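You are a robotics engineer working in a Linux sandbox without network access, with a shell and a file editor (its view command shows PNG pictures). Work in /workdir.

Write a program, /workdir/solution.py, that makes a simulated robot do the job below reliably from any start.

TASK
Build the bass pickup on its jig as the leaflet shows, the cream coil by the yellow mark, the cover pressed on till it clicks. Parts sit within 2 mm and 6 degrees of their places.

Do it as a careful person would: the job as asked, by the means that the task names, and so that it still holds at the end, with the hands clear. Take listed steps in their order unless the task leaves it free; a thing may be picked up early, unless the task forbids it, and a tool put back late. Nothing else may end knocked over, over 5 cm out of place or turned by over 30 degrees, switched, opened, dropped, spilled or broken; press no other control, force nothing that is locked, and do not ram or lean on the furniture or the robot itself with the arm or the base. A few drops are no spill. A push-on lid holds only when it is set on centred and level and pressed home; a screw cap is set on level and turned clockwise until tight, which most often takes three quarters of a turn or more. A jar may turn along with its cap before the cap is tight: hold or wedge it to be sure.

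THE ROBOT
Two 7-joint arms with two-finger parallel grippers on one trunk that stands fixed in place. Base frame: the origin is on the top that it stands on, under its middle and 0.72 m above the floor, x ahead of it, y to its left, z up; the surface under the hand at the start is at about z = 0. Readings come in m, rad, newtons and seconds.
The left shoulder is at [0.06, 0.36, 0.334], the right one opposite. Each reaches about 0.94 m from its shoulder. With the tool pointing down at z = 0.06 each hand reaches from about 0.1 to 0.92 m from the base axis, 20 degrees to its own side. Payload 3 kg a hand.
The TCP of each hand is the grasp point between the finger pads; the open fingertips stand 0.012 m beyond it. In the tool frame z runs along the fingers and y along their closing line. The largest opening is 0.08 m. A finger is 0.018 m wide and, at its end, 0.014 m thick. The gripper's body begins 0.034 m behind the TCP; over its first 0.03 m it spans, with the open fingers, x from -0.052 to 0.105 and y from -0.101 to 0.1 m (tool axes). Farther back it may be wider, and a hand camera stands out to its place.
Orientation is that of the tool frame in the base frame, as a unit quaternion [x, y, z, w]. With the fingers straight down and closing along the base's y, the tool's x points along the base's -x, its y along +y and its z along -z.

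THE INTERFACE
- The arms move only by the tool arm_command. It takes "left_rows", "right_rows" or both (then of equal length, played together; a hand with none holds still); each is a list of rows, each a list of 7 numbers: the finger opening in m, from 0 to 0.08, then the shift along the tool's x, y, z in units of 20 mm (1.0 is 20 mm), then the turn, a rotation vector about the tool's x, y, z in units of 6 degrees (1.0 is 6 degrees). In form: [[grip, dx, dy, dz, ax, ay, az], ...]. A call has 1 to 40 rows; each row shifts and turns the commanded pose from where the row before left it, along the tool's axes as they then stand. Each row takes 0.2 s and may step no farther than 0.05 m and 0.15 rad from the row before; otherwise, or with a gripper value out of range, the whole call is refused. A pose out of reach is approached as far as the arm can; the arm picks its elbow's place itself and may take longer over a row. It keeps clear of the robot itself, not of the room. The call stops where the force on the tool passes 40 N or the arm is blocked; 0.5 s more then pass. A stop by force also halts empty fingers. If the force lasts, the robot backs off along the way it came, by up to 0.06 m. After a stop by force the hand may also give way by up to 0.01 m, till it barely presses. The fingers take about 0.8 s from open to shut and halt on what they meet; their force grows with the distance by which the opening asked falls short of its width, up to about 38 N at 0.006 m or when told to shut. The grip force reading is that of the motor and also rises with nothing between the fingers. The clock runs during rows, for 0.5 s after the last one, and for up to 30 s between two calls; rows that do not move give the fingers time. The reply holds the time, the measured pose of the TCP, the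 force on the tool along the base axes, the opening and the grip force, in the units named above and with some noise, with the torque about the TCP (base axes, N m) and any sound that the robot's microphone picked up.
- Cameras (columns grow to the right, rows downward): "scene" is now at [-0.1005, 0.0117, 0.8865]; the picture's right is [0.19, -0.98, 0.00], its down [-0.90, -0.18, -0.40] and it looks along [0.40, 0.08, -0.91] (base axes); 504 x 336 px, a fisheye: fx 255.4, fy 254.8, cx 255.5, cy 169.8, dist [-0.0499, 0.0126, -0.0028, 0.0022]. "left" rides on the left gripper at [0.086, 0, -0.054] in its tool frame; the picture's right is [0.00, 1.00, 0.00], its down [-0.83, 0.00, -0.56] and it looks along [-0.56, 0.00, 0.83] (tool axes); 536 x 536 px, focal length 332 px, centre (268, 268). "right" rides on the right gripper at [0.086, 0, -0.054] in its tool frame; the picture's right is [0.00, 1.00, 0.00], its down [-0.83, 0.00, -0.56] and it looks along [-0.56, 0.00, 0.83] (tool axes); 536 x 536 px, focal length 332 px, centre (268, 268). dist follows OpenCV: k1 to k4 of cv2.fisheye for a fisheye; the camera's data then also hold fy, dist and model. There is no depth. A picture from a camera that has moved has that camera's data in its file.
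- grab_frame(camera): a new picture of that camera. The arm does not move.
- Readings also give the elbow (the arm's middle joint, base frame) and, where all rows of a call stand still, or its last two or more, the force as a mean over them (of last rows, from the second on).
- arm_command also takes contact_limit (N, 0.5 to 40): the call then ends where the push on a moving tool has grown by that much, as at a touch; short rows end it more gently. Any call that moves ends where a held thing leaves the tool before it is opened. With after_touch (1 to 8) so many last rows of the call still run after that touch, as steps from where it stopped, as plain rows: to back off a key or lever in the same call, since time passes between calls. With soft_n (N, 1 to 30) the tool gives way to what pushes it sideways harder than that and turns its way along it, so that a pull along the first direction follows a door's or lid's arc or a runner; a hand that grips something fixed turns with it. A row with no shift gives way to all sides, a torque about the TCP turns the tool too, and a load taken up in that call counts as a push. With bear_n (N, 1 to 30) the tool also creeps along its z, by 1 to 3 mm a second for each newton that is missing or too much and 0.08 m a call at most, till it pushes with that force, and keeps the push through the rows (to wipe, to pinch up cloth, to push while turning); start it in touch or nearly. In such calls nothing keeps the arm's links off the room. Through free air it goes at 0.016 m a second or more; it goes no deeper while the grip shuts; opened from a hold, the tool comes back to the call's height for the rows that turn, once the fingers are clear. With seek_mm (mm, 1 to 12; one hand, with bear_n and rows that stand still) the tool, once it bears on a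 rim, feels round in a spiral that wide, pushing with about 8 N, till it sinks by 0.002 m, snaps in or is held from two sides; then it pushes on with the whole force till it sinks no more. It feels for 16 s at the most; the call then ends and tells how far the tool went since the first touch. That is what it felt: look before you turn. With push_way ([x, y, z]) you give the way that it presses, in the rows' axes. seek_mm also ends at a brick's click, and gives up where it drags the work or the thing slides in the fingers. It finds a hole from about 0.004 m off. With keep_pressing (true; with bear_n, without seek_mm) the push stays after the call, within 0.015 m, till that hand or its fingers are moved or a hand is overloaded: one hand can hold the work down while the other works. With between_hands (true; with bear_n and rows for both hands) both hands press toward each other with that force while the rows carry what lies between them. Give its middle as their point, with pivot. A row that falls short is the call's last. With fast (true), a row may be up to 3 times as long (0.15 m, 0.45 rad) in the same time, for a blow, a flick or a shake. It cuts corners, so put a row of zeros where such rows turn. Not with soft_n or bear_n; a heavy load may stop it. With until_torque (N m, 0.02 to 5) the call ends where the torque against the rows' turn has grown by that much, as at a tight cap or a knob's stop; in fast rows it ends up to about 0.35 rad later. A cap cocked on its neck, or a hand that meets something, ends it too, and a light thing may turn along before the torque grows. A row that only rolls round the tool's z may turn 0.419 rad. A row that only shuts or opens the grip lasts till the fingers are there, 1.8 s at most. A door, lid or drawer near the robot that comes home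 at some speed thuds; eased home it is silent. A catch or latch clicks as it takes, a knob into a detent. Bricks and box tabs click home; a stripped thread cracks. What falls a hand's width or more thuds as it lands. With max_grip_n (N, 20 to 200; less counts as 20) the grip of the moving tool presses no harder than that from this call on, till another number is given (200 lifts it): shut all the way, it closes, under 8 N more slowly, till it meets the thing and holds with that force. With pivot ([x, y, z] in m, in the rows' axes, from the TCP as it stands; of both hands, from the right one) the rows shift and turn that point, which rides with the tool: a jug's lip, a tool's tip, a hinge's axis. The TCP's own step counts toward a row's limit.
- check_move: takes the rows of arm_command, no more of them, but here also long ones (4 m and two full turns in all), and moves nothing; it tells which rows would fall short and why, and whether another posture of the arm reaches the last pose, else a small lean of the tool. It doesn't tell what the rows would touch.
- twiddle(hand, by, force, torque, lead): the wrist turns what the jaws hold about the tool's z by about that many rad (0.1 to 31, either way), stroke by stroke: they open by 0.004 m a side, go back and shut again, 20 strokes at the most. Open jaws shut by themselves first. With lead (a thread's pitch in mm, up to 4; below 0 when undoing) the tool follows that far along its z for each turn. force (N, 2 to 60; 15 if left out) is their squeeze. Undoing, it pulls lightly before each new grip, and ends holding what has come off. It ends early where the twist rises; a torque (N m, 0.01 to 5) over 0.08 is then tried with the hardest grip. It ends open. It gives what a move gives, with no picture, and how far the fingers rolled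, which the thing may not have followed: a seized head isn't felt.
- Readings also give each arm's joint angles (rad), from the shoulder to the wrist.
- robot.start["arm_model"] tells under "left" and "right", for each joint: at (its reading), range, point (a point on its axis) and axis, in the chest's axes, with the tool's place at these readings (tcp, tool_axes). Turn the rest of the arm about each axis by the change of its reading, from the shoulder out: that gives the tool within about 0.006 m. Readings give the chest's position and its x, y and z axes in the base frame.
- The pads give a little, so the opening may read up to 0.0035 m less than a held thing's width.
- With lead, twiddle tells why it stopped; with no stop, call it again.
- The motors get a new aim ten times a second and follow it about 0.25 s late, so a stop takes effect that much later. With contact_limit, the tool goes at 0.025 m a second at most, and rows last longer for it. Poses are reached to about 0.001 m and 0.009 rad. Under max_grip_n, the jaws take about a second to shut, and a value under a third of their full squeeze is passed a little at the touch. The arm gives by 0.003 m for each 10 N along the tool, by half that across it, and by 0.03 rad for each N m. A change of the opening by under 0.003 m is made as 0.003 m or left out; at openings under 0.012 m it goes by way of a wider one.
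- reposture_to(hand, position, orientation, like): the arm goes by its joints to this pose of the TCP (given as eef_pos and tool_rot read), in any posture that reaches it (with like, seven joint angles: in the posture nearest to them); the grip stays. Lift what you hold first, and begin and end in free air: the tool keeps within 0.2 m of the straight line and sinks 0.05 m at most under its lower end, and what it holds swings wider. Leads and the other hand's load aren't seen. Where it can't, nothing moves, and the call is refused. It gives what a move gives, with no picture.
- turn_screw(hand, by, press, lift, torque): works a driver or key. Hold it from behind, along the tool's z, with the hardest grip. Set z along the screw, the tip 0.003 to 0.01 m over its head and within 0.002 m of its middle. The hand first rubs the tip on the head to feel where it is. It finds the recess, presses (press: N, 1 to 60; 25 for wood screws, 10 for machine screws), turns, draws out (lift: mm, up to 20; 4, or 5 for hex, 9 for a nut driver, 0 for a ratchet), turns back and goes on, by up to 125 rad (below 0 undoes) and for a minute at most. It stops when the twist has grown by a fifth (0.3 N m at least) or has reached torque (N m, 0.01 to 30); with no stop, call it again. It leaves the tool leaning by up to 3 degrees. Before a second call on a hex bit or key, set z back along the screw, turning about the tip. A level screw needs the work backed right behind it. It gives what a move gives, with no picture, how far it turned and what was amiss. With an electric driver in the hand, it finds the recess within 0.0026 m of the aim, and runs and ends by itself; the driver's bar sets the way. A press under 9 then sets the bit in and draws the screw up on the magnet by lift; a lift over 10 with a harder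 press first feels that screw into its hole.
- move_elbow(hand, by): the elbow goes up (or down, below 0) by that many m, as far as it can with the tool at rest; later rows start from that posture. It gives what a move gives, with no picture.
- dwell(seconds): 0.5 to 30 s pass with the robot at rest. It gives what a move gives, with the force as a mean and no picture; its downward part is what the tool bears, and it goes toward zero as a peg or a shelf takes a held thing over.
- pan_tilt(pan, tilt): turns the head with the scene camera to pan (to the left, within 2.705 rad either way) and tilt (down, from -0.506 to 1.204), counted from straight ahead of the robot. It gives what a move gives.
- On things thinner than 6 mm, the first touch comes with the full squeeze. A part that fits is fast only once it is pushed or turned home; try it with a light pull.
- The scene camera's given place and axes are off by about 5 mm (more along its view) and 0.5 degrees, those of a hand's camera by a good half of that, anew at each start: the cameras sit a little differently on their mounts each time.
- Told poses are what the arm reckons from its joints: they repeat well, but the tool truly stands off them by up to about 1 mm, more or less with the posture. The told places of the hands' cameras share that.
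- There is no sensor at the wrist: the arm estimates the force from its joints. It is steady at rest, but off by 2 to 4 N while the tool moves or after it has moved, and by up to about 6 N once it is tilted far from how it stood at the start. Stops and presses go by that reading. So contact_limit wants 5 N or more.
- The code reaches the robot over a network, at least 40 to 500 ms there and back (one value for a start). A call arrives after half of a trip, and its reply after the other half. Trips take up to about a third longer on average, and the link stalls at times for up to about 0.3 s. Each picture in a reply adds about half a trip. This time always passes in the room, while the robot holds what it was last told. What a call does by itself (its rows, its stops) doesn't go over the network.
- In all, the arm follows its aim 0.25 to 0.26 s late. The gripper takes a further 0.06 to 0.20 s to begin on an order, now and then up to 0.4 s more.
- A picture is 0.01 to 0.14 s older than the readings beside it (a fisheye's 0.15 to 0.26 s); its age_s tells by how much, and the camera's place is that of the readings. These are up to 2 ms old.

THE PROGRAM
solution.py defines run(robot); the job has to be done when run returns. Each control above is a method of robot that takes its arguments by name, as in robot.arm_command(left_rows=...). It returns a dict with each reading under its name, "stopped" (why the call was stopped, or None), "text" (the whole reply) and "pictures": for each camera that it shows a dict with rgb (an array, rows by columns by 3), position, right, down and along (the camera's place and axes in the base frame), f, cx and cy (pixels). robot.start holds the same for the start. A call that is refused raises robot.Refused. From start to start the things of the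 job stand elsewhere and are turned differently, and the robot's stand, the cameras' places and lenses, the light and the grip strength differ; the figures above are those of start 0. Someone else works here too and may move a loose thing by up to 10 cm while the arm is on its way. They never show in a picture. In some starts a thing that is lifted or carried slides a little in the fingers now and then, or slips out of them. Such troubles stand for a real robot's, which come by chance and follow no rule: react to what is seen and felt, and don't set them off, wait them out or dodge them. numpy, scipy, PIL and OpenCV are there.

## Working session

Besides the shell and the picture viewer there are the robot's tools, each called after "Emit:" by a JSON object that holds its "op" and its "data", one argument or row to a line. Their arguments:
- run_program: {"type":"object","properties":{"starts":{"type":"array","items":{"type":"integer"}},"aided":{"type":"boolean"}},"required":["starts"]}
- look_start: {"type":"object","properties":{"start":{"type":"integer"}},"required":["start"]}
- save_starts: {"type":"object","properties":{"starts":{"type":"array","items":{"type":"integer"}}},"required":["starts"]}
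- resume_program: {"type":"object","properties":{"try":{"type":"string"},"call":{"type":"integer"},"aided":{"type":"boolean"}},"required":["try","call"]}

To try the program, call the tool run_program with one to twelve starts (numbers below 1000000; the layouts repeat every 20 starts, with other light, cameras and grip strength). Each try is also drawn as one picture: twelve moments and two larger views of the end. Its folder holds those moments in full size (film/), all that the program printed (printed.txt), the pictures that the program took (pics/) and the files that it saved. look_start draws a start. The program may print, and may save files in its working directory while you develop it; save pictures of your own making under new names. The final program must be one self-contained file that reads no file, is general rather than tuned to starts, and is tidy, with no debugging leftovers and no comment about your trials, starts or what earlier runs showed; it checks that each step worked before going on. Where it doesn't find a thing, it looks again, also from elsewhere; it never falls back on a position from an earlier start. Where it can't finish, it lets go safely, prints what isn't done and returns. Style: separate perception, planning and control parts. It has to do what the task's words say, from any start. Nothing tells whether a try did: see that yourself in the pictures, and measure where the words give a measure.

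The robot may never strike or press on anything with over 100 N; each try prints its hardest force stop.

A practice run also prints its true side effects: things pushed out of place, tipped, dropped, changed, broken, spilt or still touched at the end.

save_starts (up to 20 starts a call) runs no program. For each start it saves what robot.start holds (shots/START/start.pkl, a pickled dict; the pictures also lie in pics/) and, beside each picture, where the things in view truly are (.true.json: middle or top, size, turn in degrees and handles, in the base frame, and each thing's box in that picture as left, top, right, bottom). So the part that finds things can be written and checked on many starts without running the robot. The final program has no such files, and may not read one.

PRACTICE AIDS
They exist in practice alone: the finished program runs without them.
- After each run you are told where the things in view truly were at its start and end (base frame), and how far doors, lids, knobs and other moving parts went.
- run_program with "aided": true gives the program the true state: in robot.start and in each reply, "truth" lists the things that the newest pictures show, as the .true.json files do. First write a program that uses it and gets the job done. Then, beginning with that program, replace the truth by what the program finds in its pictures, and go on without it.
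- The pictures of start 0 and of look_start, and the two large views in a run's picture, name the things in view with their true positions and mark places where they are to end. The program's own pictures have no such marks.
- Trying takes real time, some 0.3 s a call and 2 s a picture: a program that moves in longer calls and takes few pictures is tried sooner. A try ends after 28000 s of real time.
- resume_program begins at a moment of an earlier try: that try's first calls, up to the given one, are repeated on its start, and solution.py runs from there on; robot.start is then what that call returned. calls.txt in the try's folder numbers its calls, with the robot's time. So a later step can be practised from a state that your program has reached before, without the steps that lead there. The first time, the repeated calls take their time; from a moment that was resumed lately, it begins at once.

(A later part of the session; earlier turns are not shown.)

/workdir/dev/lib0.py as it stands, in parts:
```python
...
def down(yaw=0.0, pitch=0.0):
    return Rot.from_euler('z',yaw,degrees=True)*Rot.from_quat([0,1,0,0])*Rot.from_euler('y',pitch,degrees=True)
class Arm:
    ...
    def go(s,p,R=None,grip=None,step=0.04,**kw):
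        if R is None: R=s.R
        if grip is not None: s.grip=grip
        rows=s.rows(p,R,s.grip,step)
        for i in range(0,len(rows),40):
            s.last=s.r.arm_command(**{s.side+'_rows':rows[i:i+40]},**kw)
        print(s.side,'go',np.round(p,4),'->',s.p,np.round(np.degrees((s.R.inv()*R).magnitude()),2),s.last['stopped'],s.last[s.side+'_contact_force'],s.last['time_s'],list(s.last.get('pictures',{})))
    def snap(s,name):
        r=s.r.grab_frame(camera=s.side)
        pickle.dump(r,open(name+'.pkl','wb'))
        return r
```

```bash
cd /workdir; ls -R runs/002_start0 | head -80; head -c 5000 runs/002_start0/printed.txt; cat runs/002_start0/calls.txt | cut -c1-150 | head
```

```text
runs/002_start0:
a0.pkl
b0.pkl
b1.pkl
c0.pkl
c1.pkl
calls.txt
d0.pkl
d1.pkl
d2.pkl
d3.pkl
d4.pkl
e0.pkl
e1.pkl
e2.pkl
film
film.png
pics
printed.txt
solution.py

runs/002_start0/film:
00_0s.png
01_7s.png
02_7s.png
03_13s.png
04_13s.png
05_19s.png
06_19s.png
07_26s.png
08_26s.png
09_31s.png
10_31s.png
11_35s.png

runs/002_start0/pics:
000_left.json
000_left.png
000_right.json
000_right.png
000_scene.json
000_scene.png
002_left.json
002_left.png
004_left.json
004_left.png
007_left.json
007_left.png
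009_left.json
009_left.png
011_left.json
011_left.png
014_left.json
014_left.png
016_left.json
016_left.png
019_left.json
019_left.png
021_left.json
021_left.png
023_left.json
023_left.png
028_right.json
028_right.png
031_right.json
031_right.png
033_right.json
033_right.png
['Refused', 'start']
left go [0.47  0.455 0.3  ] -> [0.4704 0.4552 0.2992] 0.23 None [-0.7, 0.5, 0.0] 2.5 []
taken
dict_keys(['stopped', 'text', 'taken', 'truth', 'pictures'])
time_s: 2.5
left_eef_pos: [0.4704, 0.4552, 0.2992]
left_tool_rot: [0.0, 1.0, -0.002, 0.0]
left_contact_force: [-0.7, 0.5, 0.0]
left_wrist_torque: [0.0, -0.03, 0.2]
left_finger_gap: 0.0799
left_finger_force: 0.1
left_joint angles: [0.087, -0.358, -0.307, 2.522, -0.126, 0.967, -0.131]
left_elbow: [0.0248, 0.388, 0.6579]
right_eef_pos: [0.5903, -0.2981, 0.249]
right_tool_rot: [0.0, 1.0, 0.0, 0.0]
right_contact_force: [0.0, 0.7, 0.6]
right_wrist_torque: [-0.07, 0.02, 0.02]
right_finger_gap: 0.0799
right_finger_force: 0.0
right_joint angles: [0.077, 0.059, 0.04, 2.224, -0.003, 0.859, 0.117]
right_elbow: [0.161, -0.3491, 0.645]
left joints allow a turn about the tool's z of: [4.189, -2.269]
chest position: [-0.0001, -0.0, 0.3339]
chest axes: [[1.0, 0.0001, 0.0], [-0.0001, 1.0, 0.0], [0.0, 0.0, 1.0]]
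head pan, tilt: [0.195, 1.154]
left go [0.57 0.55 0.27] -> [0.5703 0.5502 0.2705] 0.36 None [-3.5, 0.6, -1.1] 4.6 []
left go [0.51 0.55 0.16] -> [0.5094 0.5496 0.1596] 0.28 None [-0.6, 0.5, 0.0] 6.6 []
left go [0.57 0.36 0.27] -> [0.5711 0.3592 0.2708] 0.28 None [-1.8, -0.3, 0.3] 9.0 []
left go [0.51 0.36 0.16] -> [0.5097 0.3605 0.1596] 0.16 None [-0.6, 0.7, -0.4] 10.9 []
left go [0.33 0.28 0.16] -> [0.3296 0.28   0.1613] 0.35 None [-1.5, 0.1, -0.9] 13.1 []
left go [0.29 0.34 0.07] -> [0.2897 0.3404 0.0704] 0.61 None [-2.6, -2.0, -1.0] 17.1 []
left go [0.29  0.224 0.07 ] -> [0.2889 0.2231 0.0691] 0.35 None [-1.7, 1.0, -2.2] 19.1 []
left go [0.29 0.07 0.12] -> [0.2901 0.0702 0.1204] 0.37 None [-2.9, 1.5, -0.7] 21.2 []
left go [0.28 0.07 0.07] -> [0.2805 0.0695 0.0703] 0.58 None [-1.6, -1.6, -1.0] 23.0 []
left go [0.3 0.3 0.2] -> [0.2977 0.2714 0.1836] 0.5 None [-1.0, 0.0, -2.5] 25.8 []
right go [ 0.3  -0.33  0.25] -> [ 0.2994 -0.3301  0.25  ] 0.26 None [-0.7, 0.8, -0.2] 28.9 []
right go [ 0.3  -0.17  0.16] -> [ 0.3004 -0.17    0.1608] 0.38 None [-1.0, -0.2, -0.4] 30.6 []
{'name': 'pickup base plate', 'centre': [0.268, 0.339, 0.02], 'size': [0.09, 0.048, 0.008], 'yaw': -87.0, 'tilt': 0, 'foot_top_z': [0.016, 0.024]}
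{'name': 'ferrite bar', 'centre': [0.273, 0.224, 0.019], 'size': [0.068, 0.012, 0.006], 'yaw': -87.0, 'tilt': 0, 'foot_top_z': [0.016, 0.022]}
{'name': 'cream coil', 'centre': [0.364, 0.311, 0.015], 'size': [0.088, 0.023, 0.013], 'yaw': -9.0, 'tilt': 0, 'foot_top_z': [0.008, 0.021]}
{'name': 'silver pole piece', 'centre': [0.271, -0.047, 0.019], 'size': [0.01, 0.01, 0.022], 'yaw': 35.0, 'tilt': 0, 'foot_top_z': [0.008, 0.031]}
{'name': 'silver pole piece', 'centre': [0.331, -0.069, 0.019], 'size': [0.01, 0.01, 0.022], 'yaw': -80.0, 'tilt': 0, 'foot_top_z': [0.008, 0.031]}
{'name': 'silver pole piece', 'centre': [0.232, -0.255, 0.019], 'size': [0.01, 0.01, 0.022], 'yaw': 34.0, 'tilt': 0, 'foot_top_z': [0.008, 0.031]}
{'name': 'silver pole piece', 'centre': [0.191, -0.201, 0.005], 'size': [0.01, 0.01, 0.022], 'yaw': 88.0, 'tilt': 90, 'foot_top_z': [-0.001, 0.01]}
{'name': 'red coil', 'centre': [0.394, 0.197, 0.015], 'size': [0.088, 0.023, 0.013], 'yaw': -106.0, 'tilt': 0, 'foot_top_z': [0.008, 0.021]}
{'name': 'gold pole piece', 'centre': [0.216, -0.052, 0.019], 'size': [0.01, 0.01, 0.022], 'yaw': -177.0, 'tilt': 0, 'foot_top_z': [0.008, 0.031]}
{'name': 'gold pole piece', 'centre': [0.353, -0.108, 0.011], 'size': [0.01, 0.01, 0.022], 'yaw': -53.0, 'tilt': 0, 'foot_top_z': [0.0, 0.023]}
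{'name': 'gold pole piece', 'centre': [0.293, -0.139, 0.019], 'size': [0.01, 0.01, 0.022], 'yaw': -90.0, 'tilt': 0, 'foot_top_z': [0.008, 0.031]}
{'name': 'gold pole piece', 'centre': [0.201, -0.141, 0.011], 'size': [0.01, 0.01, 0.022], 'yaw': 122.0, 'tilt': 0, 'foot_top_z': [0.0, 0.023]}
{'name': 'pickup cover', 'centre': [0.306, -0.258, 0.019], 'size': [0.096, 0.054, 0.023], 'yaw': 121.0, 'tilt': 0, 'foot_top_z': [0.008, 0.031]}
{'name': 'pole board', 'centre': [0.27, -0.165, 0.008], 'size': [0.24, 0.125, 0.016], 'yaw': -90.0, 'tilt': 0, 'foot_top_z': [0.0, 0.016]}
{'name': 'coil board', 'centre': [0.31, 0.286, 0.008], 'size': [0.24, 0.17, 0.016], 'yaw': -87.0, 'tilt': 0, 'foot_top_z': [0.0, 0.016]}
{'name': 'boom microphone', 'centre': [0.48, -0.12, 0.287], 'size': [0.046, 0.046, 0.125], 'yaw': 90.0, 'tilt': 180, 'foot_top_z': [0.225, 0.35]}
right go [ 0.28 -0.13  0.07] -> [ 0.2811 -0.1304  0.07  ] 0.53 None [0.0, 0.4, -0.4] 32.5 []
right go [ 0.31  -0.258  0.07 ] -> [ 0.3111 -0.2583  0.0693] 0.42 None [-0.8, 0.0, -0.3] 34.5 []
1 2.5 s arm_command
2 2.8 s grab_frame
3 4.6 s arm_command
4 4.9 s grab_frame
5 6.6 s arm_command
6 6.9 s grab_frame
7 9.0 s arm_command
8 9.2 s grab_frame
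9 10.9 s arm_command
10 11.2 s grab_frame
```

View /workdir/runs/002_start0/film.png

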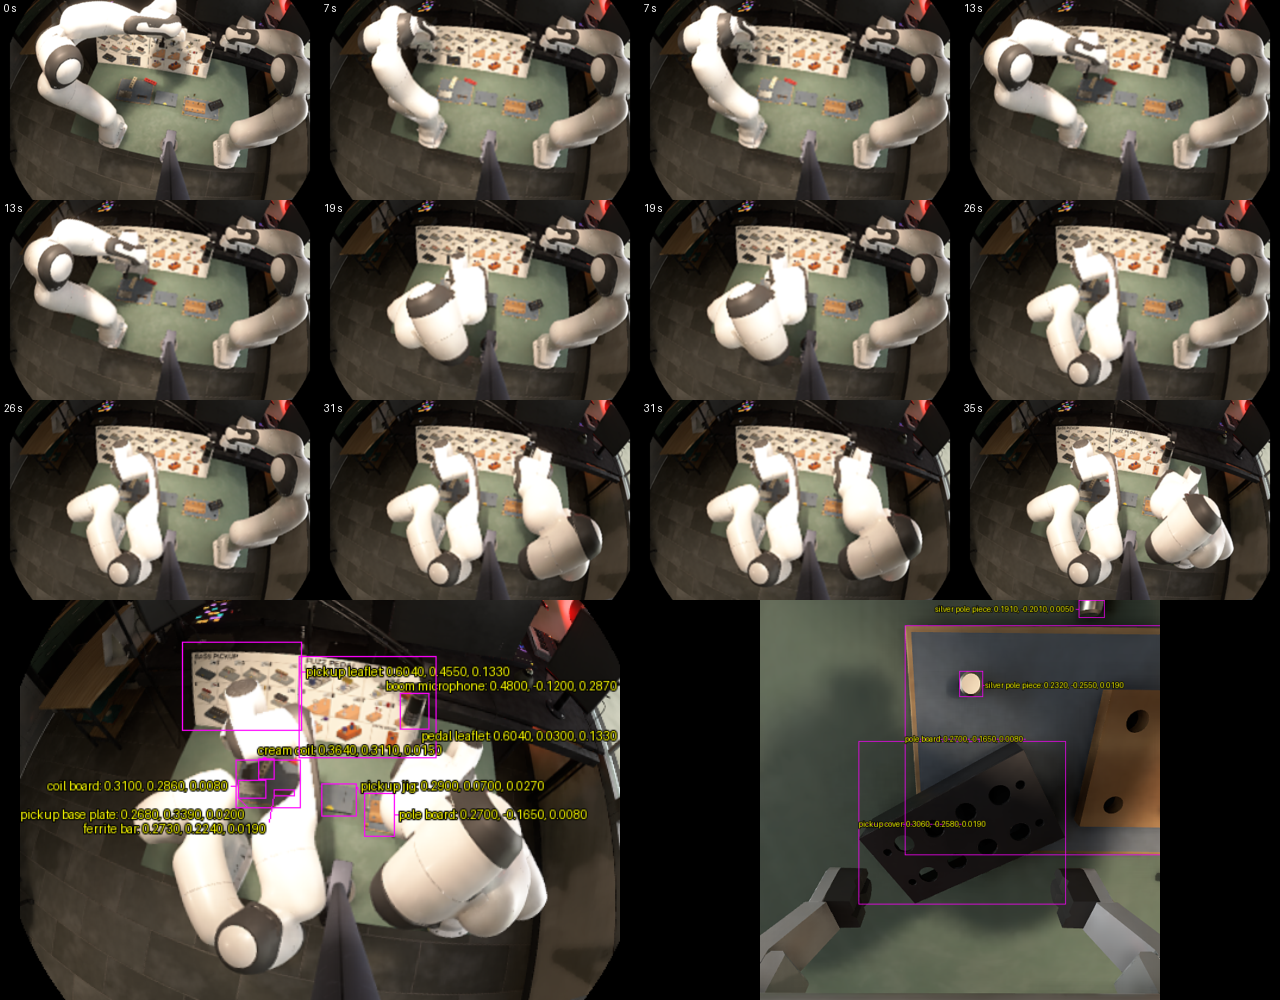

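```bash
cd /workdir; cat > dev/mont.py <<'E'
import sys,pickle
from PIL import Image
def load(f):
    if f.endswith('.pkl'):
        d=pickle.load(open(f,'rb')); 
        if 'pictures' in d: d=list(d['pictures'].values())[0]
        return Image.fromarray(d['rgb'])
    return Image.open(f).convert('RGB')
cols=int(sys.argv[1]); sc=float(sys.argv[2]); rot=int(sys.argv[3])
ims=[load(f).rotate(rot) for f in sys.argv[4:]]
ims=[i.resize((int(i.width*sc),int(i.height*sc)),Image.LANCZOS) for i in ims]
w=max(i.width for i in ims);h=max(i.height for i in ims)
W=Image.new('RGB',(w*cols,h*((len(ims)+cols-1)//cols)))
for k,i in enumerate(ims): W.paste(i,(w*(k%cols),h*(k//cols)))
W.save('/tmp/m.png')
E
cd runs/002_start0; python3 ../../dev/mont.py 1 2.2 180 a0.pkl; cp /tmp/m.png /tmp/m1.png;  python3 ../../dev/mont.py 2 1.6 180 b0.pkl b1.pkl c0.pkl c1.pkl
```

```text
(no output)
```

View /tmp/m1.png

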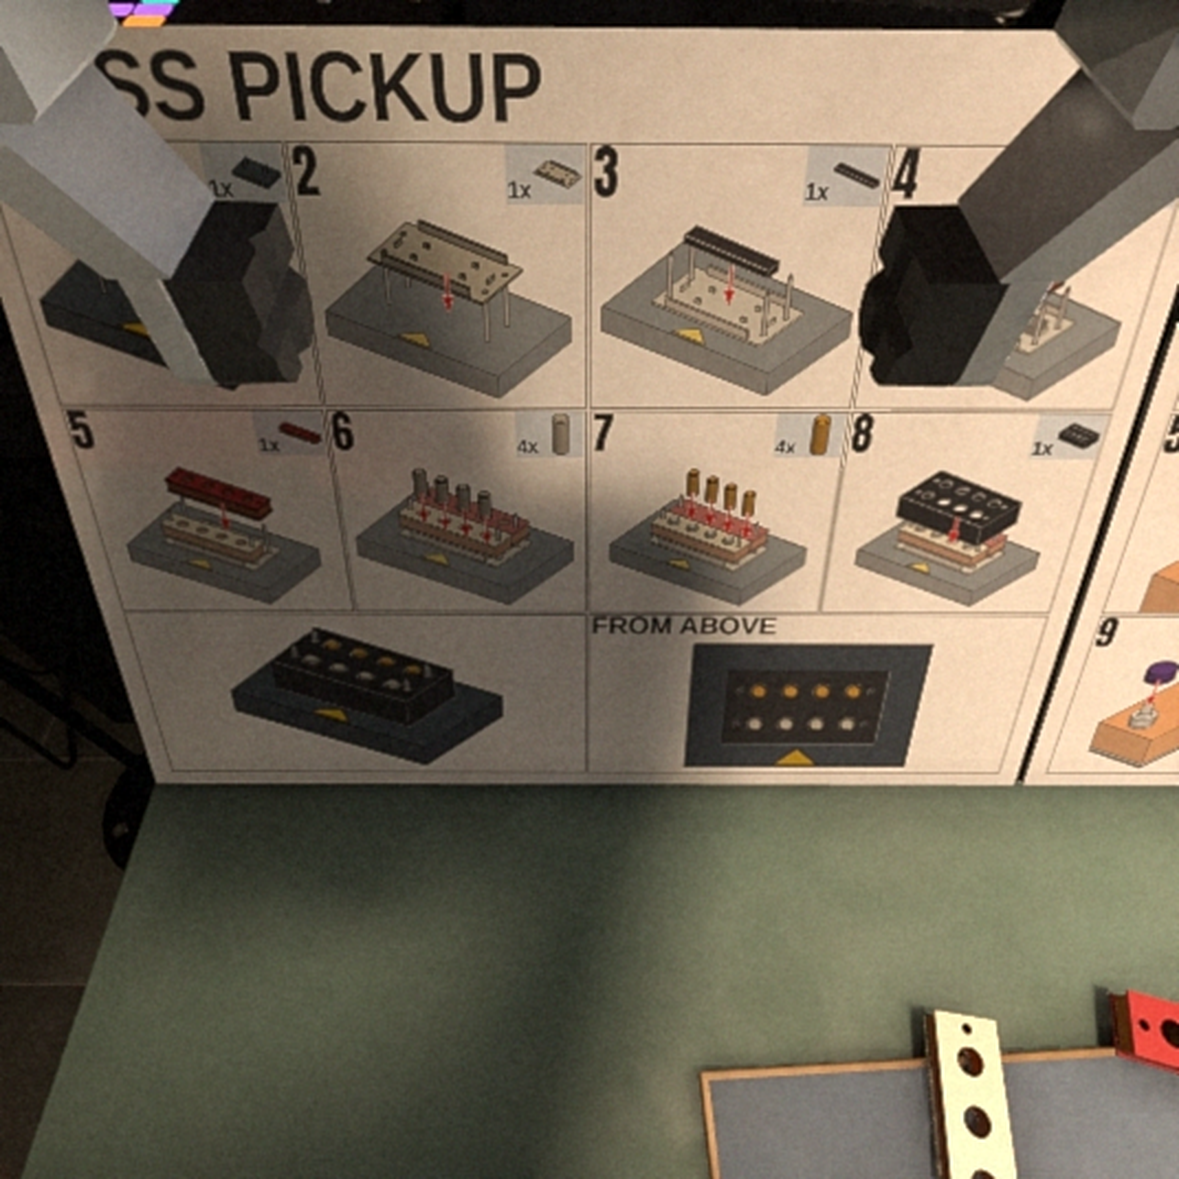

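View /tmp/m.png

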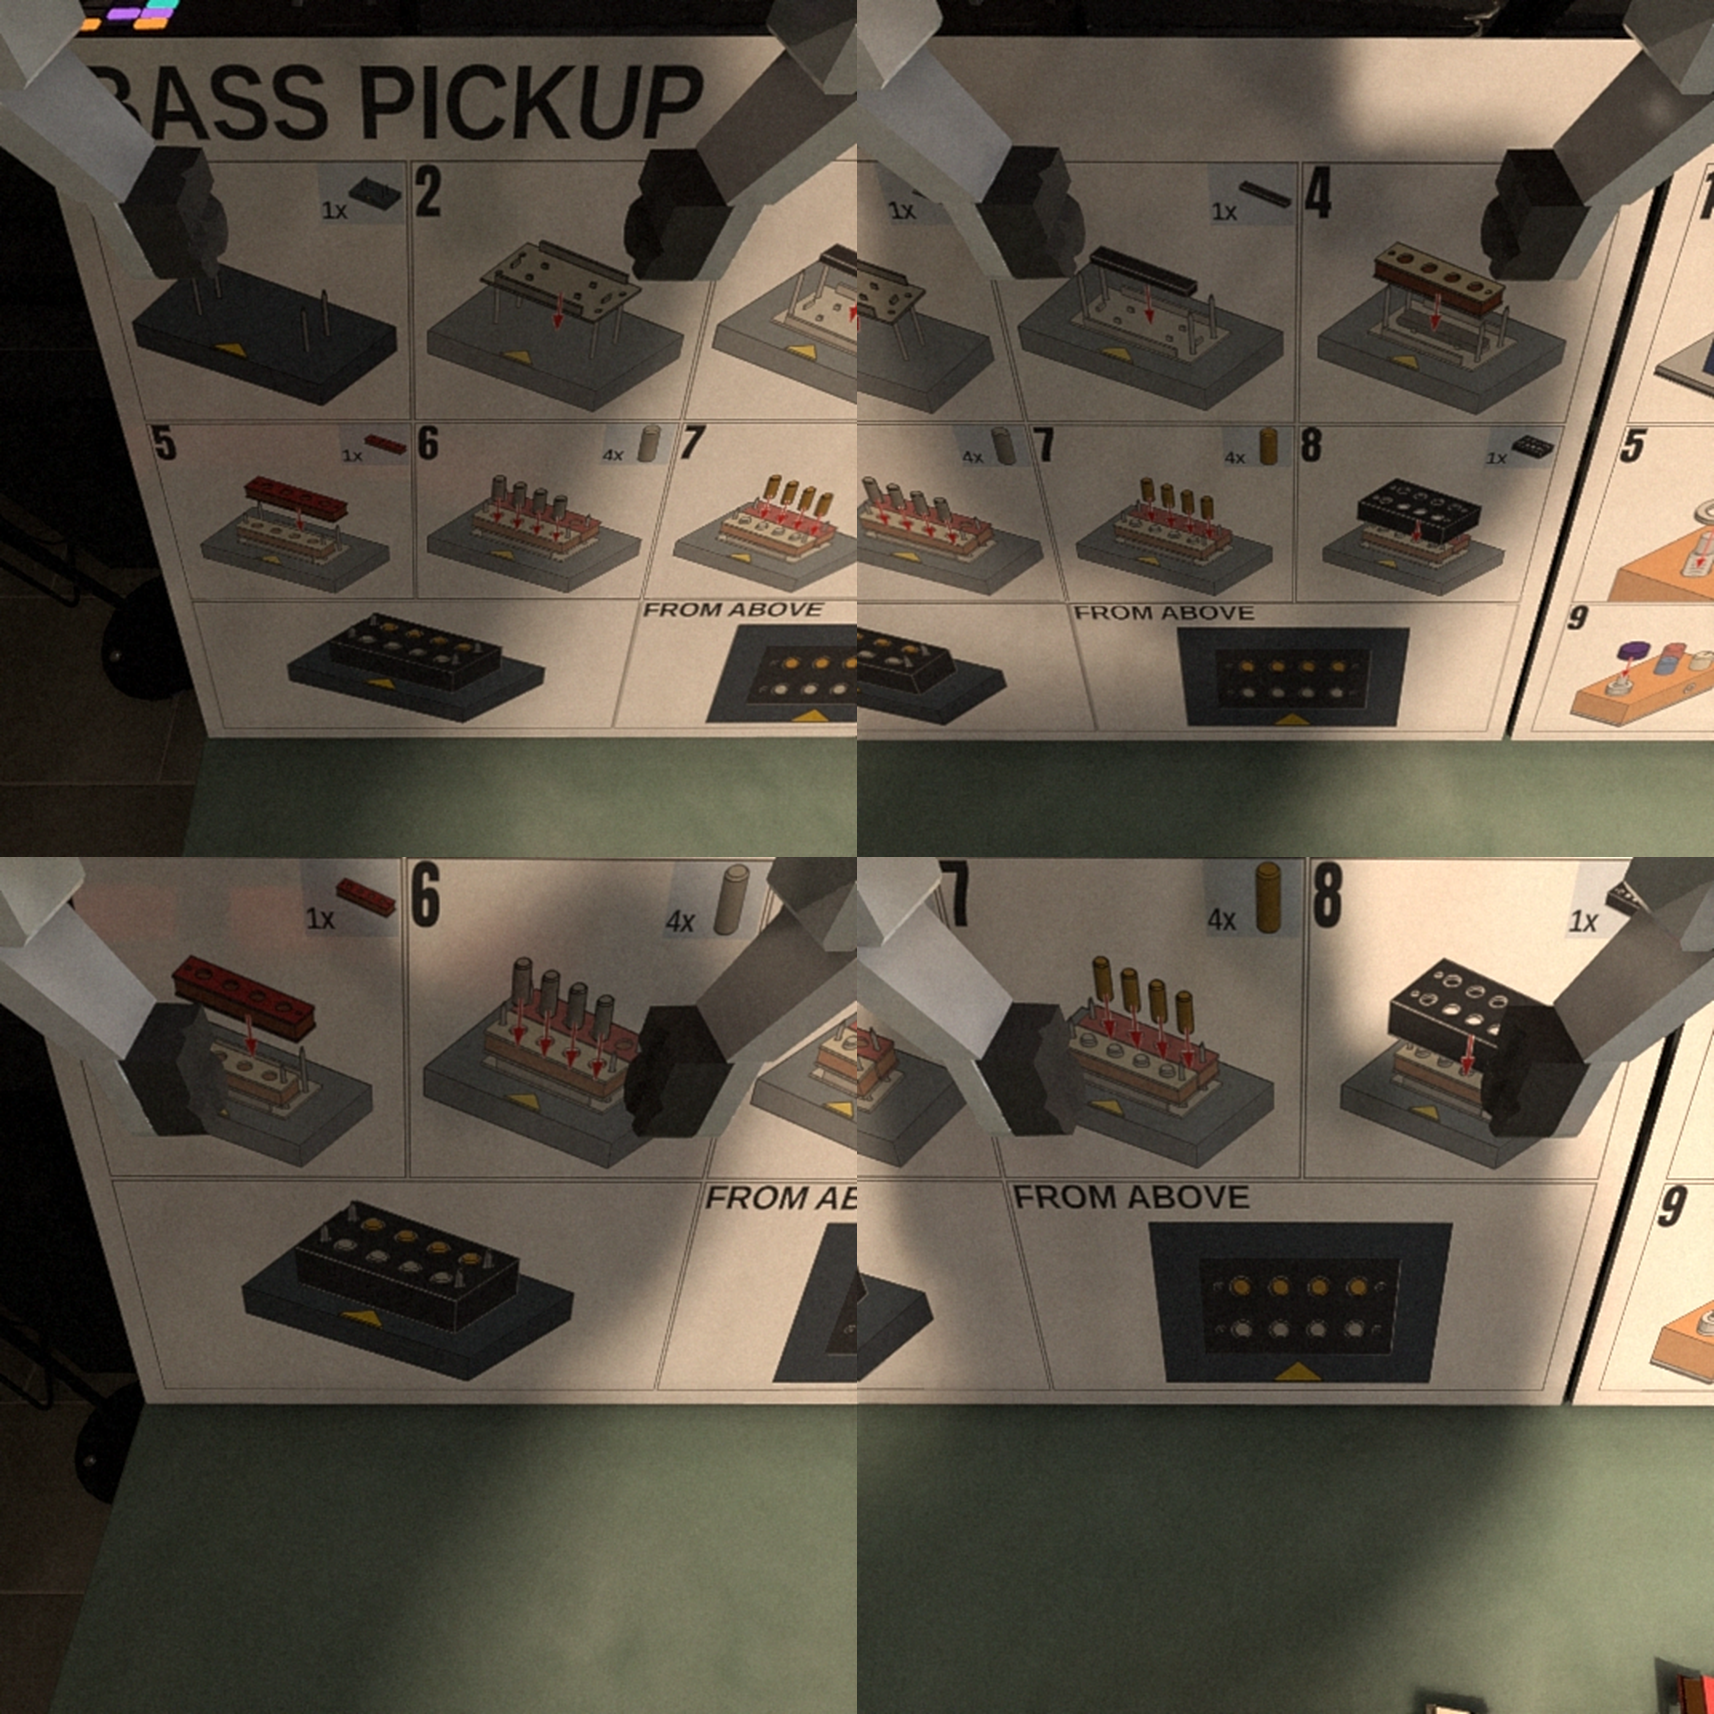

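```bash
cd /workdir/runs/002_start0; python3 ../../dev/mont.py 2 1.4 180 d0.pkl d1.pkl d2.pkl d3.pkl; cp /tmp/m.png /tmp/m1.png;  python3 ../../dev/mont.py 2 1.4 180 d4.pkl e0.pkl e1.pkl e2.pkl
```

```text
(no output)
```

View /tmp/m1.png

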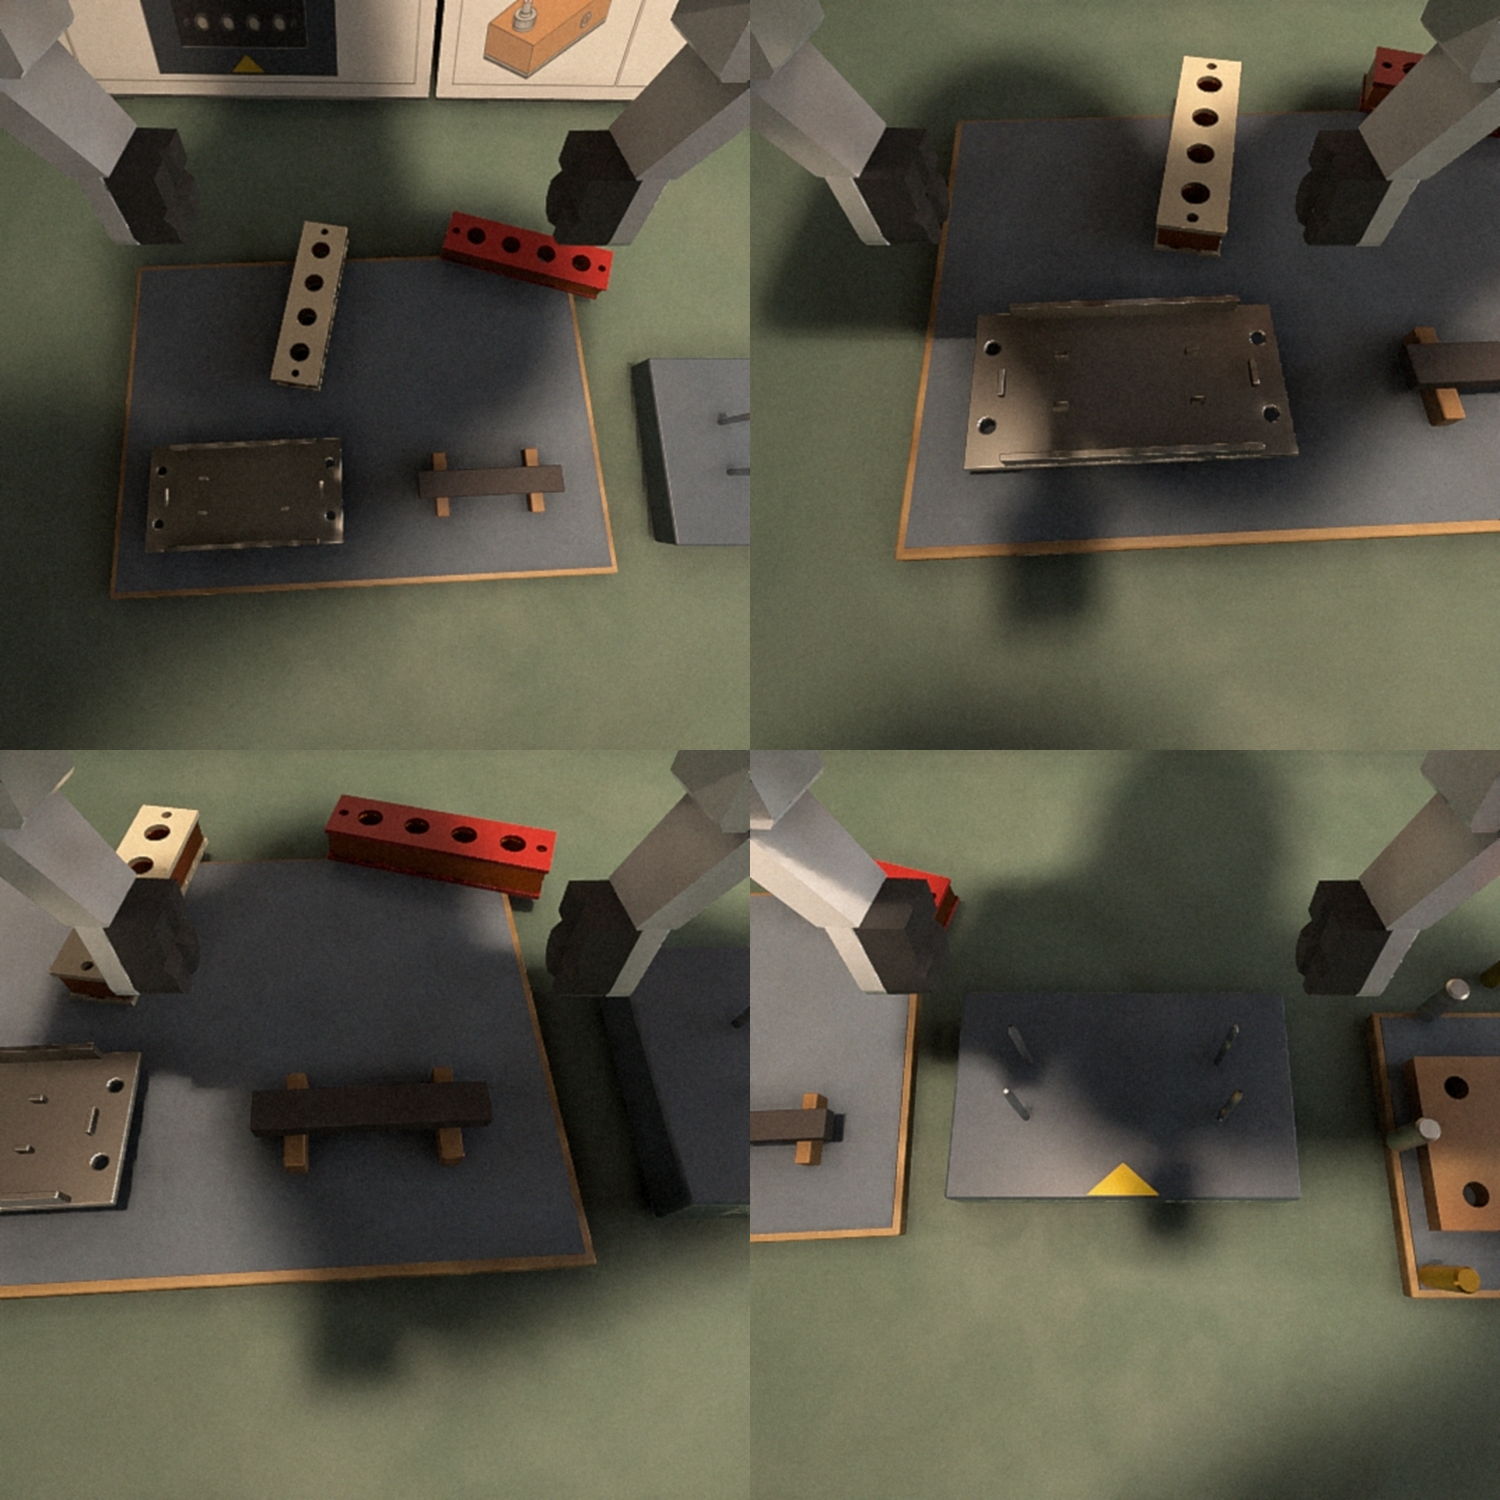

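View /tmp/m.png

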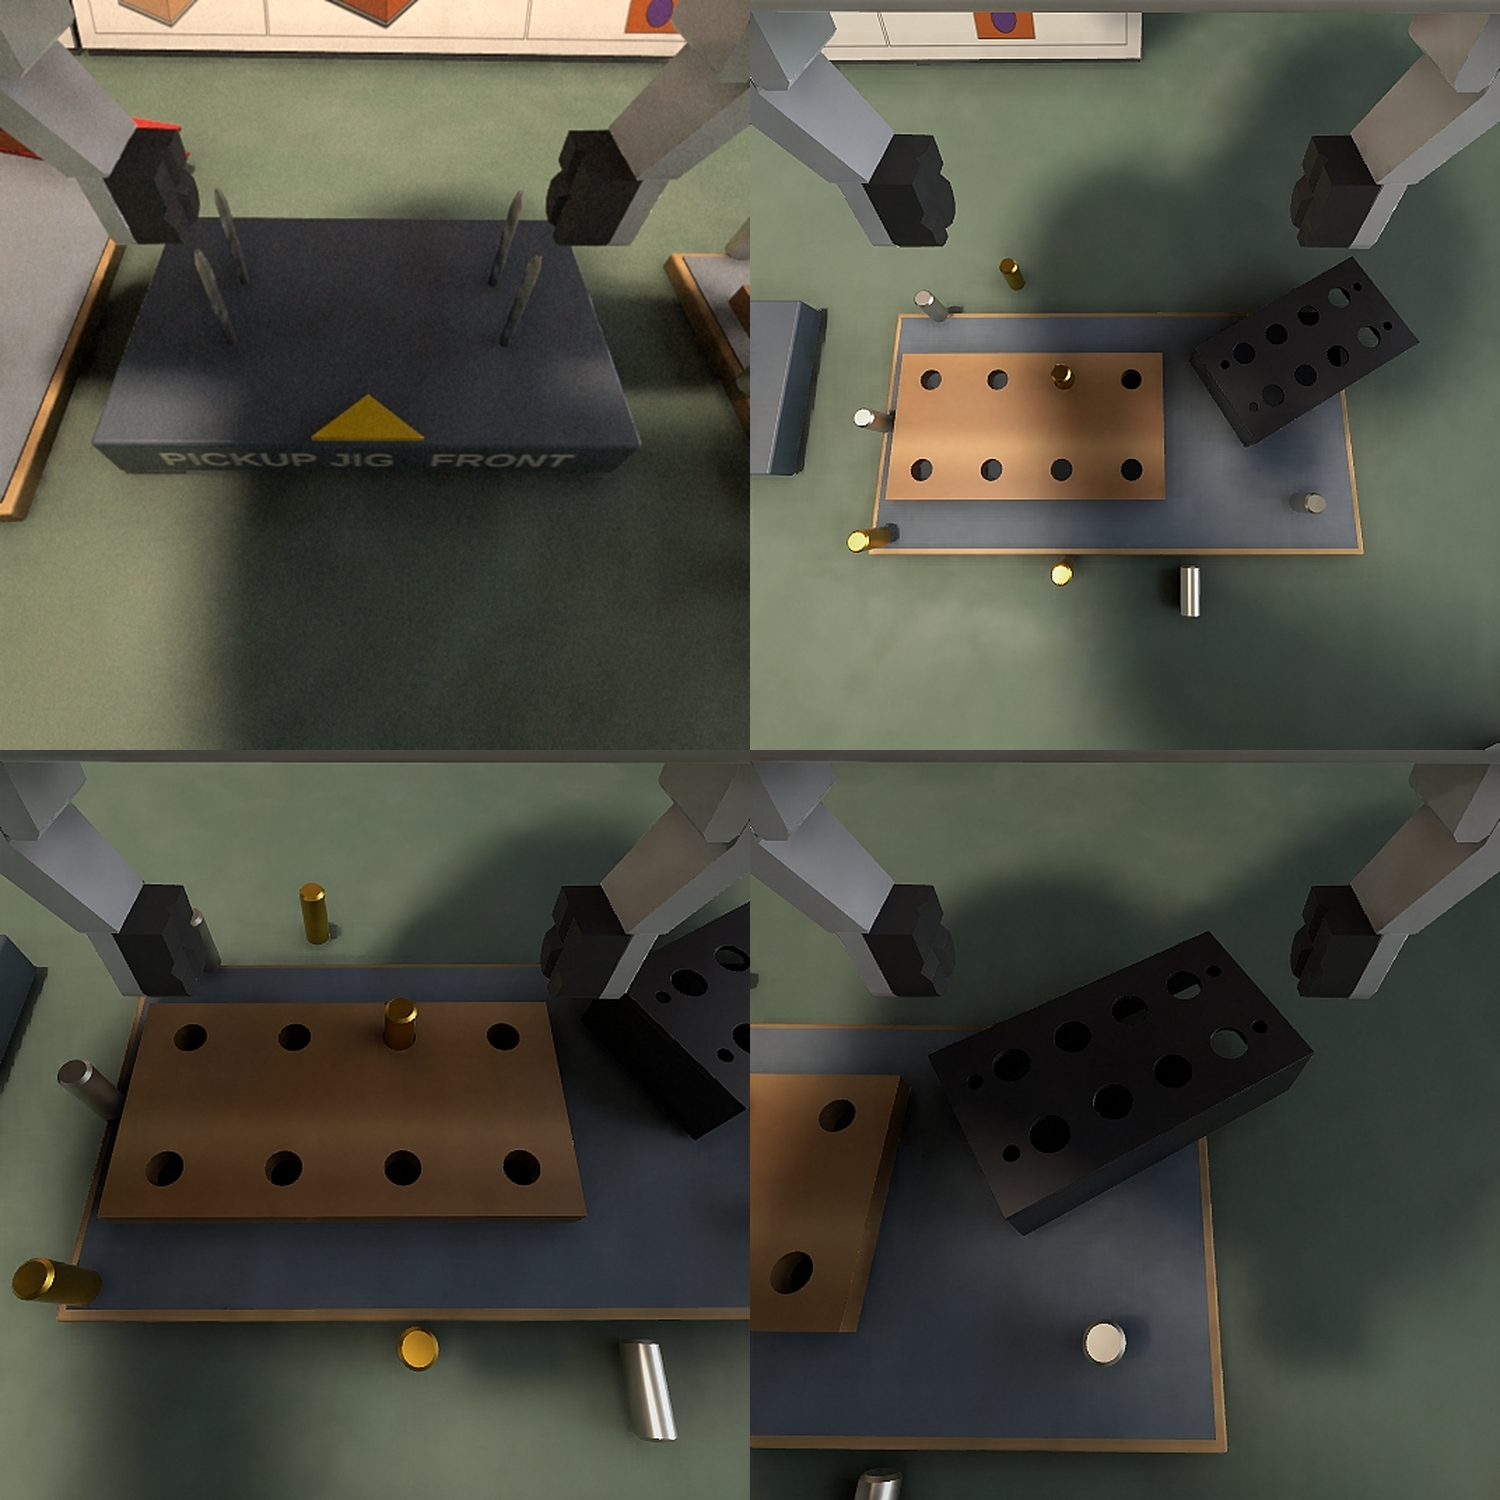

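```bash
cd /workdir; cat > dev/kin0.py <<'E'
class Kin:
    def __init__(s,start,side):
        m=start['arm_model'][side]
        C=np.array(start['chest axes']).T; c=np.array(start['chest position'])
        s.q0=np.array(m['at']); s.lo,s.hi=np.array(m['range']).T
        s.pt=np.array(m['point'])@C.T+c; s.ax=np.array(m['axis'])@C.T
        s.ax/=np.linalg.norm(s.ax,axis=1)[:,None]
        s.tcp=C@np.array(m['tcp'])+c; s.R0=C@np.array(m['tool_axes']).T
    def fk(s,q):
        R=np.eye(3);t=np.zeros(3);P=[];A=[]
        Rs=Rot.from_rotvec(s.ax*(q-s.q0)[:,None]).as_matrix()
        for i in range(7):
            P.append(R@s.pt[i]+t);A.append(R@s.ax[i])
            t=t+R@(s.pt[i]-Rs[i]@s.pt[i]);R=R@Rs[i]
        return R@s.tcp+t,R@s.R0,np.array(P),np.array(A)
    def ik(s,p,R,q,n=100):
        q=np.array(q,float); qn=q.copy()
        for it in range(n):
            x,Rx,P,A=s.fk(q)
            e=np.r_[p-x,Rot.from_matrix(R@Rx.T).as_rotvec()*0.3]
            J=np.vstack([np.cross(A,x-P).T,A.T*0.3])
            dq=J.T@np.linalg.solve(J@J.T+1e-4*np.eye(6),e)
            dq*=min(1,0.3/np.abs(dq).max())
            q=np.clip(q+dq,s.lo+0.02,s.hi-0.02)
            if np.linalg.norm(e)<1e-5:break
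        return q,np.linalg.norm(e)
E
cat dev/lib0.py dev/kin0.py > solution.py; cat >> solution.py <<'E'
def frame(z,x):
    z=np.array(z,float);z/=np.linalg.norm(z);x=np.array(x,float);x-=z*(x@z);x/=np.linalg.norm(x)
    return Rot.from_matrix(np.c_[x,np.cross(z,x),z])
def rep(A,K,p,R,seed):
    q,e=K.ik(np.array(p),R.as_matrix(),seed)
    try:
        A.last=A.r.reposture_to(hand=A.side,position=list(p),orientation=R.as_quat().tolist(),like=q.tolist())
        print('rep',A.side,np.round(q,2),round(e,4),'->',A.last[A.side+'_joint angles'],A.p,A.last['time_s'],A.last['stopped'],np.round(K.fk(np.array(A.last[A.side+'_joint angles']))[0]-A.p,4))
    except A.r.Refused as ex: print('refused',ex,np.round(q,2),e)
def run(robot):
    L=Arm(robot,'left');Rr=Arm(robot,'right')
    KL=Kin(robot.start,'left');KR=Kin(robot.start,'right')
    rep(L,KL,[0.28,0.08,0.25],down(0),[0.9,-0.3,0,2.6,0,0.8,0.9])
    Rr.go([0.36,-0.36,0.28],down(0,0))
    rep(Rr,KR,[0.26,-0.10,0.22],frame([0,0.83,-0.56],[0,-1,-1]),[0.5,-0.3,0,2.6,0,0.8,0.])
    Rr.snap('g0')
    r=robot.grab_frame(camera='scene')
    L.go([0.28,0.08,0.25],down(0),grip=0.0); Rr.snap('g1'); L.snap('g1l')
    print(L.last['text'])
    L.go([0.26,0.06,0.22],down(-90),grip=0.02); Rr.snap('g2')
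    print(robot.check_move(left_rows=[[0.02,-0.5,0,0,0,0,0]]*16))
    L.go([0.26,-0.03,0.21],down(-90),grip=0.02,step=0.01); Rr.snap('g3')
    print(L.last['text'])
    L.go([0.26,0.02,0.21],down(-50),grip=0.06,step=0.01); Rr.snap('g4')
E
```

```text
(no output)
```

Emit:
{"op": "run_program", "data": {
  "starts": [0],
  "aided": true
}}

```text
start 0: the program ran to its end; ended at 21 s after 15 calls; force stops 0; side effects: none; picture: runs/003_start0/film.png
truly, at the start (base frame, m): pickup base plate middle [0.268, 0.339, 0.02], turned -87.0 degrees; ferrite bar middle [0.273, 0.224, 0.019], turned -87.0 degrees; cream coil middle [0.364, 0.311, 0.015], turned -9.0 degrees; red coil middle [0.394, 0.197, 0.015], turned -106.0 degrees; gold pole piece middle [0.353, -0.108, 0.011], turned -53.0 degrees; pickup cover middle [0.306, -0.258, 0.019], turned 121.0 degrees; boom microphone middle [0.48, -0.12, 0.287], turned 90.0 degrees; pedal leaflet middle [0.604, 0.03, 0.133], turned -90.0 degrees; pickup jig middle [0.29, 0.07, 0.027], turned -90.0 degrees; coil board middle [0.31, 0.286, 0.008], turned -87.0 degrees; pole board middle [0.27, -0.165, 0.008], turned -90.0 degrees; pickup leaflet middle [0.604, 0.455, 0.133], turned -90.0 degrees
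truly, at the end (base frame, m): pickup base plate middle [0.268, 0.339, 0.02], turned -87.0 degrees; ferrite bar middle [0.273, 0.224, 0.019], turned -87.0 degrees; cream coil middle [0.364, 0.311, 0.015], turned -9.0 degrees; silver pole piece middle [0.271, -0.047, 0.019], turned 35.0 degrees; silver pole piece middle [0.331, -0.069, 0.019], turned -80.0 degrees; red coil middle [0.394, 0.197, 0.015], turned -106.0 degrees; gold pole piece middle [0.216, -0.052, 0.019], turned -177.0 degrees; gold pole piece middle [0.353, -0.108, 0.011], turned -53.0 degrees; gold pole piece middle [0.293, -0.139, 0.019], turned -90.0 degrees; pickup jig middle [0.29, 0.07, 0.027], turned -90.0 degrees; pole board middle [0.27, -0.165, 0.008], turned -90.0 degrees; boom microphone middle [0.48, -0.12, 0.287], turned 90.0 degrees; coil board middle [0.31, 0.286, 0.008], turned -87.0 degrees; pedal leaflet middle [0.604, 0.03, 0.133], turned -90.0 degrees
8, 0.031]}, {'name': 'silver pole piece', 'centre': [0.331, -0.069, 0.019], 'size': [0.01, 0.01, 0.022], 'yaw': -80.0, 'tilt': 0, 'foot_top_z': [0.008, 0.031]}, {'name': 'red coil', 'centre': [0.394, 0.197, 0.015], 'size': [0.088, 0.023, 0.013], 'yaw': -106.0, 'tilt': 0, 'foot_top_z': [0.008, 0.021]}, {'name': 'gold pole piece', 'centre': [0.216, -0.052, 0.019], 'size': [0.01, 0.01, 0.022], 'yaw': -177.0, 'tilt': 0, 'foot_top_z': [0.008, 0.031]}, {'name': 'gold pole piece', 'centre': [0.353, -0.108, 0.011], 'size': [0.01, 0.01, 0.022], 'yaw': -53.0, 'tilt': 0, 'foot_top_z': [0.0, 0.023]}, {'name': 'gold pole piece', 'centre': [0.293, -0.139, 0.019], 'size': [0.01, 0.01, 0.022], 'yaw': -90.0, 'tilt': 0, 'foot_top_z': [0.008, 0.031]}, {'name': 'pickup jig', 'centre': [0.29, 0.07, 0.027], 'size': [0.14, 0.09, 0.053], 'yaw': -90.0, 'tilt':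 0, 'foot_top_z': [0.0, 0.053]}, {'name': 'pole board', 'centre': [0.27, -0.165, 0.008], 'size': [0.24, 0.125, 0.016], 'yaw': -90.0, 'tilt': 0, 'foot_top_z': [0.0, 0.016]}, {'name': 'boom microphone', 'centre': [0.48, -0.12, 0.287], 'size': [0.046, 0.046, 0.125], 'yaw': 90.0, 'tilt': 180, 'foot_top_z': [0.225, 0.35]}, {'name': 'coil board', 'centre': [0.31, 0.286, 0.008], 'size': [0.24, 0.17, 0.016], 'yaw': -87.0, 'tilt': 0, 'foot_top_z': [0.0, 0.016]}, {'name': 'pedal leaflet', 'centre': [0.604, 0.03, 0.133], 'size': [0.42, 0.193, 0.265], 'yaw': -90.0, 'tilt': 0, 'foot_top_z': [0.0, 0.265]}], 'pictures': {}}
left go [ 0.26 -0.03  0.21] -> [ 0.2603 -0.0302  0.21  ] 0.49 None [-0.4, 2.6, -1.0] 18.4 []
time_s: 18.4
left_eef_pos: [0.2603, -0.0302, 0.21]
left_tool_rot: [0.705, 0.709, 0.001, 0.003]
left_contact_force: [-0.4, 2.6, -1.0]
left_wrist_torque: [-0.14, 0.1, 0.15]
left_finger_gap: 0.0201
left_finger_force: 0.0
left_joint angles: [1.279, -0.134, -0.185, 2.578, -0.044, 0.693, -0.436]
left_elbow: [0.085, 0.3281, 0.6581]
right_eef_pos: [0.2605, -0.1002, 0.2197]
right_tool_rot: [-0.622, 0.626, 0.333, 0.332]
right_contact_force: [-2.9, -3.8, 1.4]
right_wrist_torque: [0.06, -0.13, -0.16]
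right_finger_gap: 0.0799
right_finger_force: 0.1
right_joint angles: [1.782, -1.086, -1.068, 2.998, 1.792, -0.192, -2.759]
right_elbow: [0.1859, -0.5999, 0.5171]
left joints allow a turn about the tool's z of: [3.316, -2.443]
chest position: [-0.0001, -0.0, 0.3339]
chest axes: [[1.0, 0.0, 0.0], [0.0, 1.0, 0.0], [0.0, 0.0, 1.0]]
head pan, tilt: [0.195, 1.154]
left go [0.26 0.02 0.21] -> [0.2605 0.0202 0.2102] 0.26 None [-2.3, -0.2, -1.8] 20.8 []
```

```bash
cd /workdir/runs/003_start0; cut -c1-330 printed.txt | grep -E "^(rep|ref|left go|right go|\{|left_finger)"; python3 ../../dev/mont.py 3 1.0 180 g0.pkl g1.pkl g1l.pkl g2.pkl g3.pkl g4.pkl
```

```text
rep left [ 0.9  -0.48  0.    2.78  0.    0.84  0.9 ] 0.0 -> [0.902, -0.482, 0.005, 2.787, -0.003, 0.834, 0.908] [0.2794 0.0805 0.2493] 1.7 None [-0.  0.  0.]
right go [ 0.36 -0.36  0.28] -> [ 0.3592 -0.3599  0.2798] 0.26 None [-0.5, -0.1, -0.4] 3.8 []
rep right [ 1.52 -0.88 -0.81  3.02  1.52  0.1  -2.36] 0.0577 -> [1.787, -1.093, -1.073, 2.997, 1.792, -0.199, -2.763] [ 0.2603 -0.1002  0.2196] 8.6 None [-0.      0.0001  0.0001]
left go [0.28 0.08 0.25] -> [0.2804 0.0794 0.2506] 0.36 None [-1.1, 2.1, -1.2] 10.8 []
left_finger_gap: 0.0
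left_finger_force: 28.0
left go [0.26 0.06 0.22] -> [0.2599 0.0598 0.22  ] 0.16 None [-0.2, 0.8, -0.9] 15.0 []
{'stopped': None, 'text': 'every row is in reach', 'every row is in reach': '', 'truth': [{'name': 'pickup base plate', 'centre': [0.268, 0.339, 0.02], 'size': [0.09, 0.048, 0.008], 'yaw': -87.0, 'tilt': 0, 'foot_top_z': [0.016, 0.024]}, {'name': 'ferrite bar', 'centre': [0.273, 0.224, 0.019], 'size': [0.068, 0.012, 0.006], 'yaw
left go [ 0.26 -0.03  0.21] -> [ 0.2603 -0.0302  0.21  ] 0.49 None [-0.4, 2.6, -1.0] 18.4 []
left_finger_gap: 0.0201
left_finger_force: 0.0
left go [0.26 0.02 0.21] -> [0.2605 0.0202 0.2102] 0.26 None [-2.3, -0.2, -1.8] 20.8 []
```

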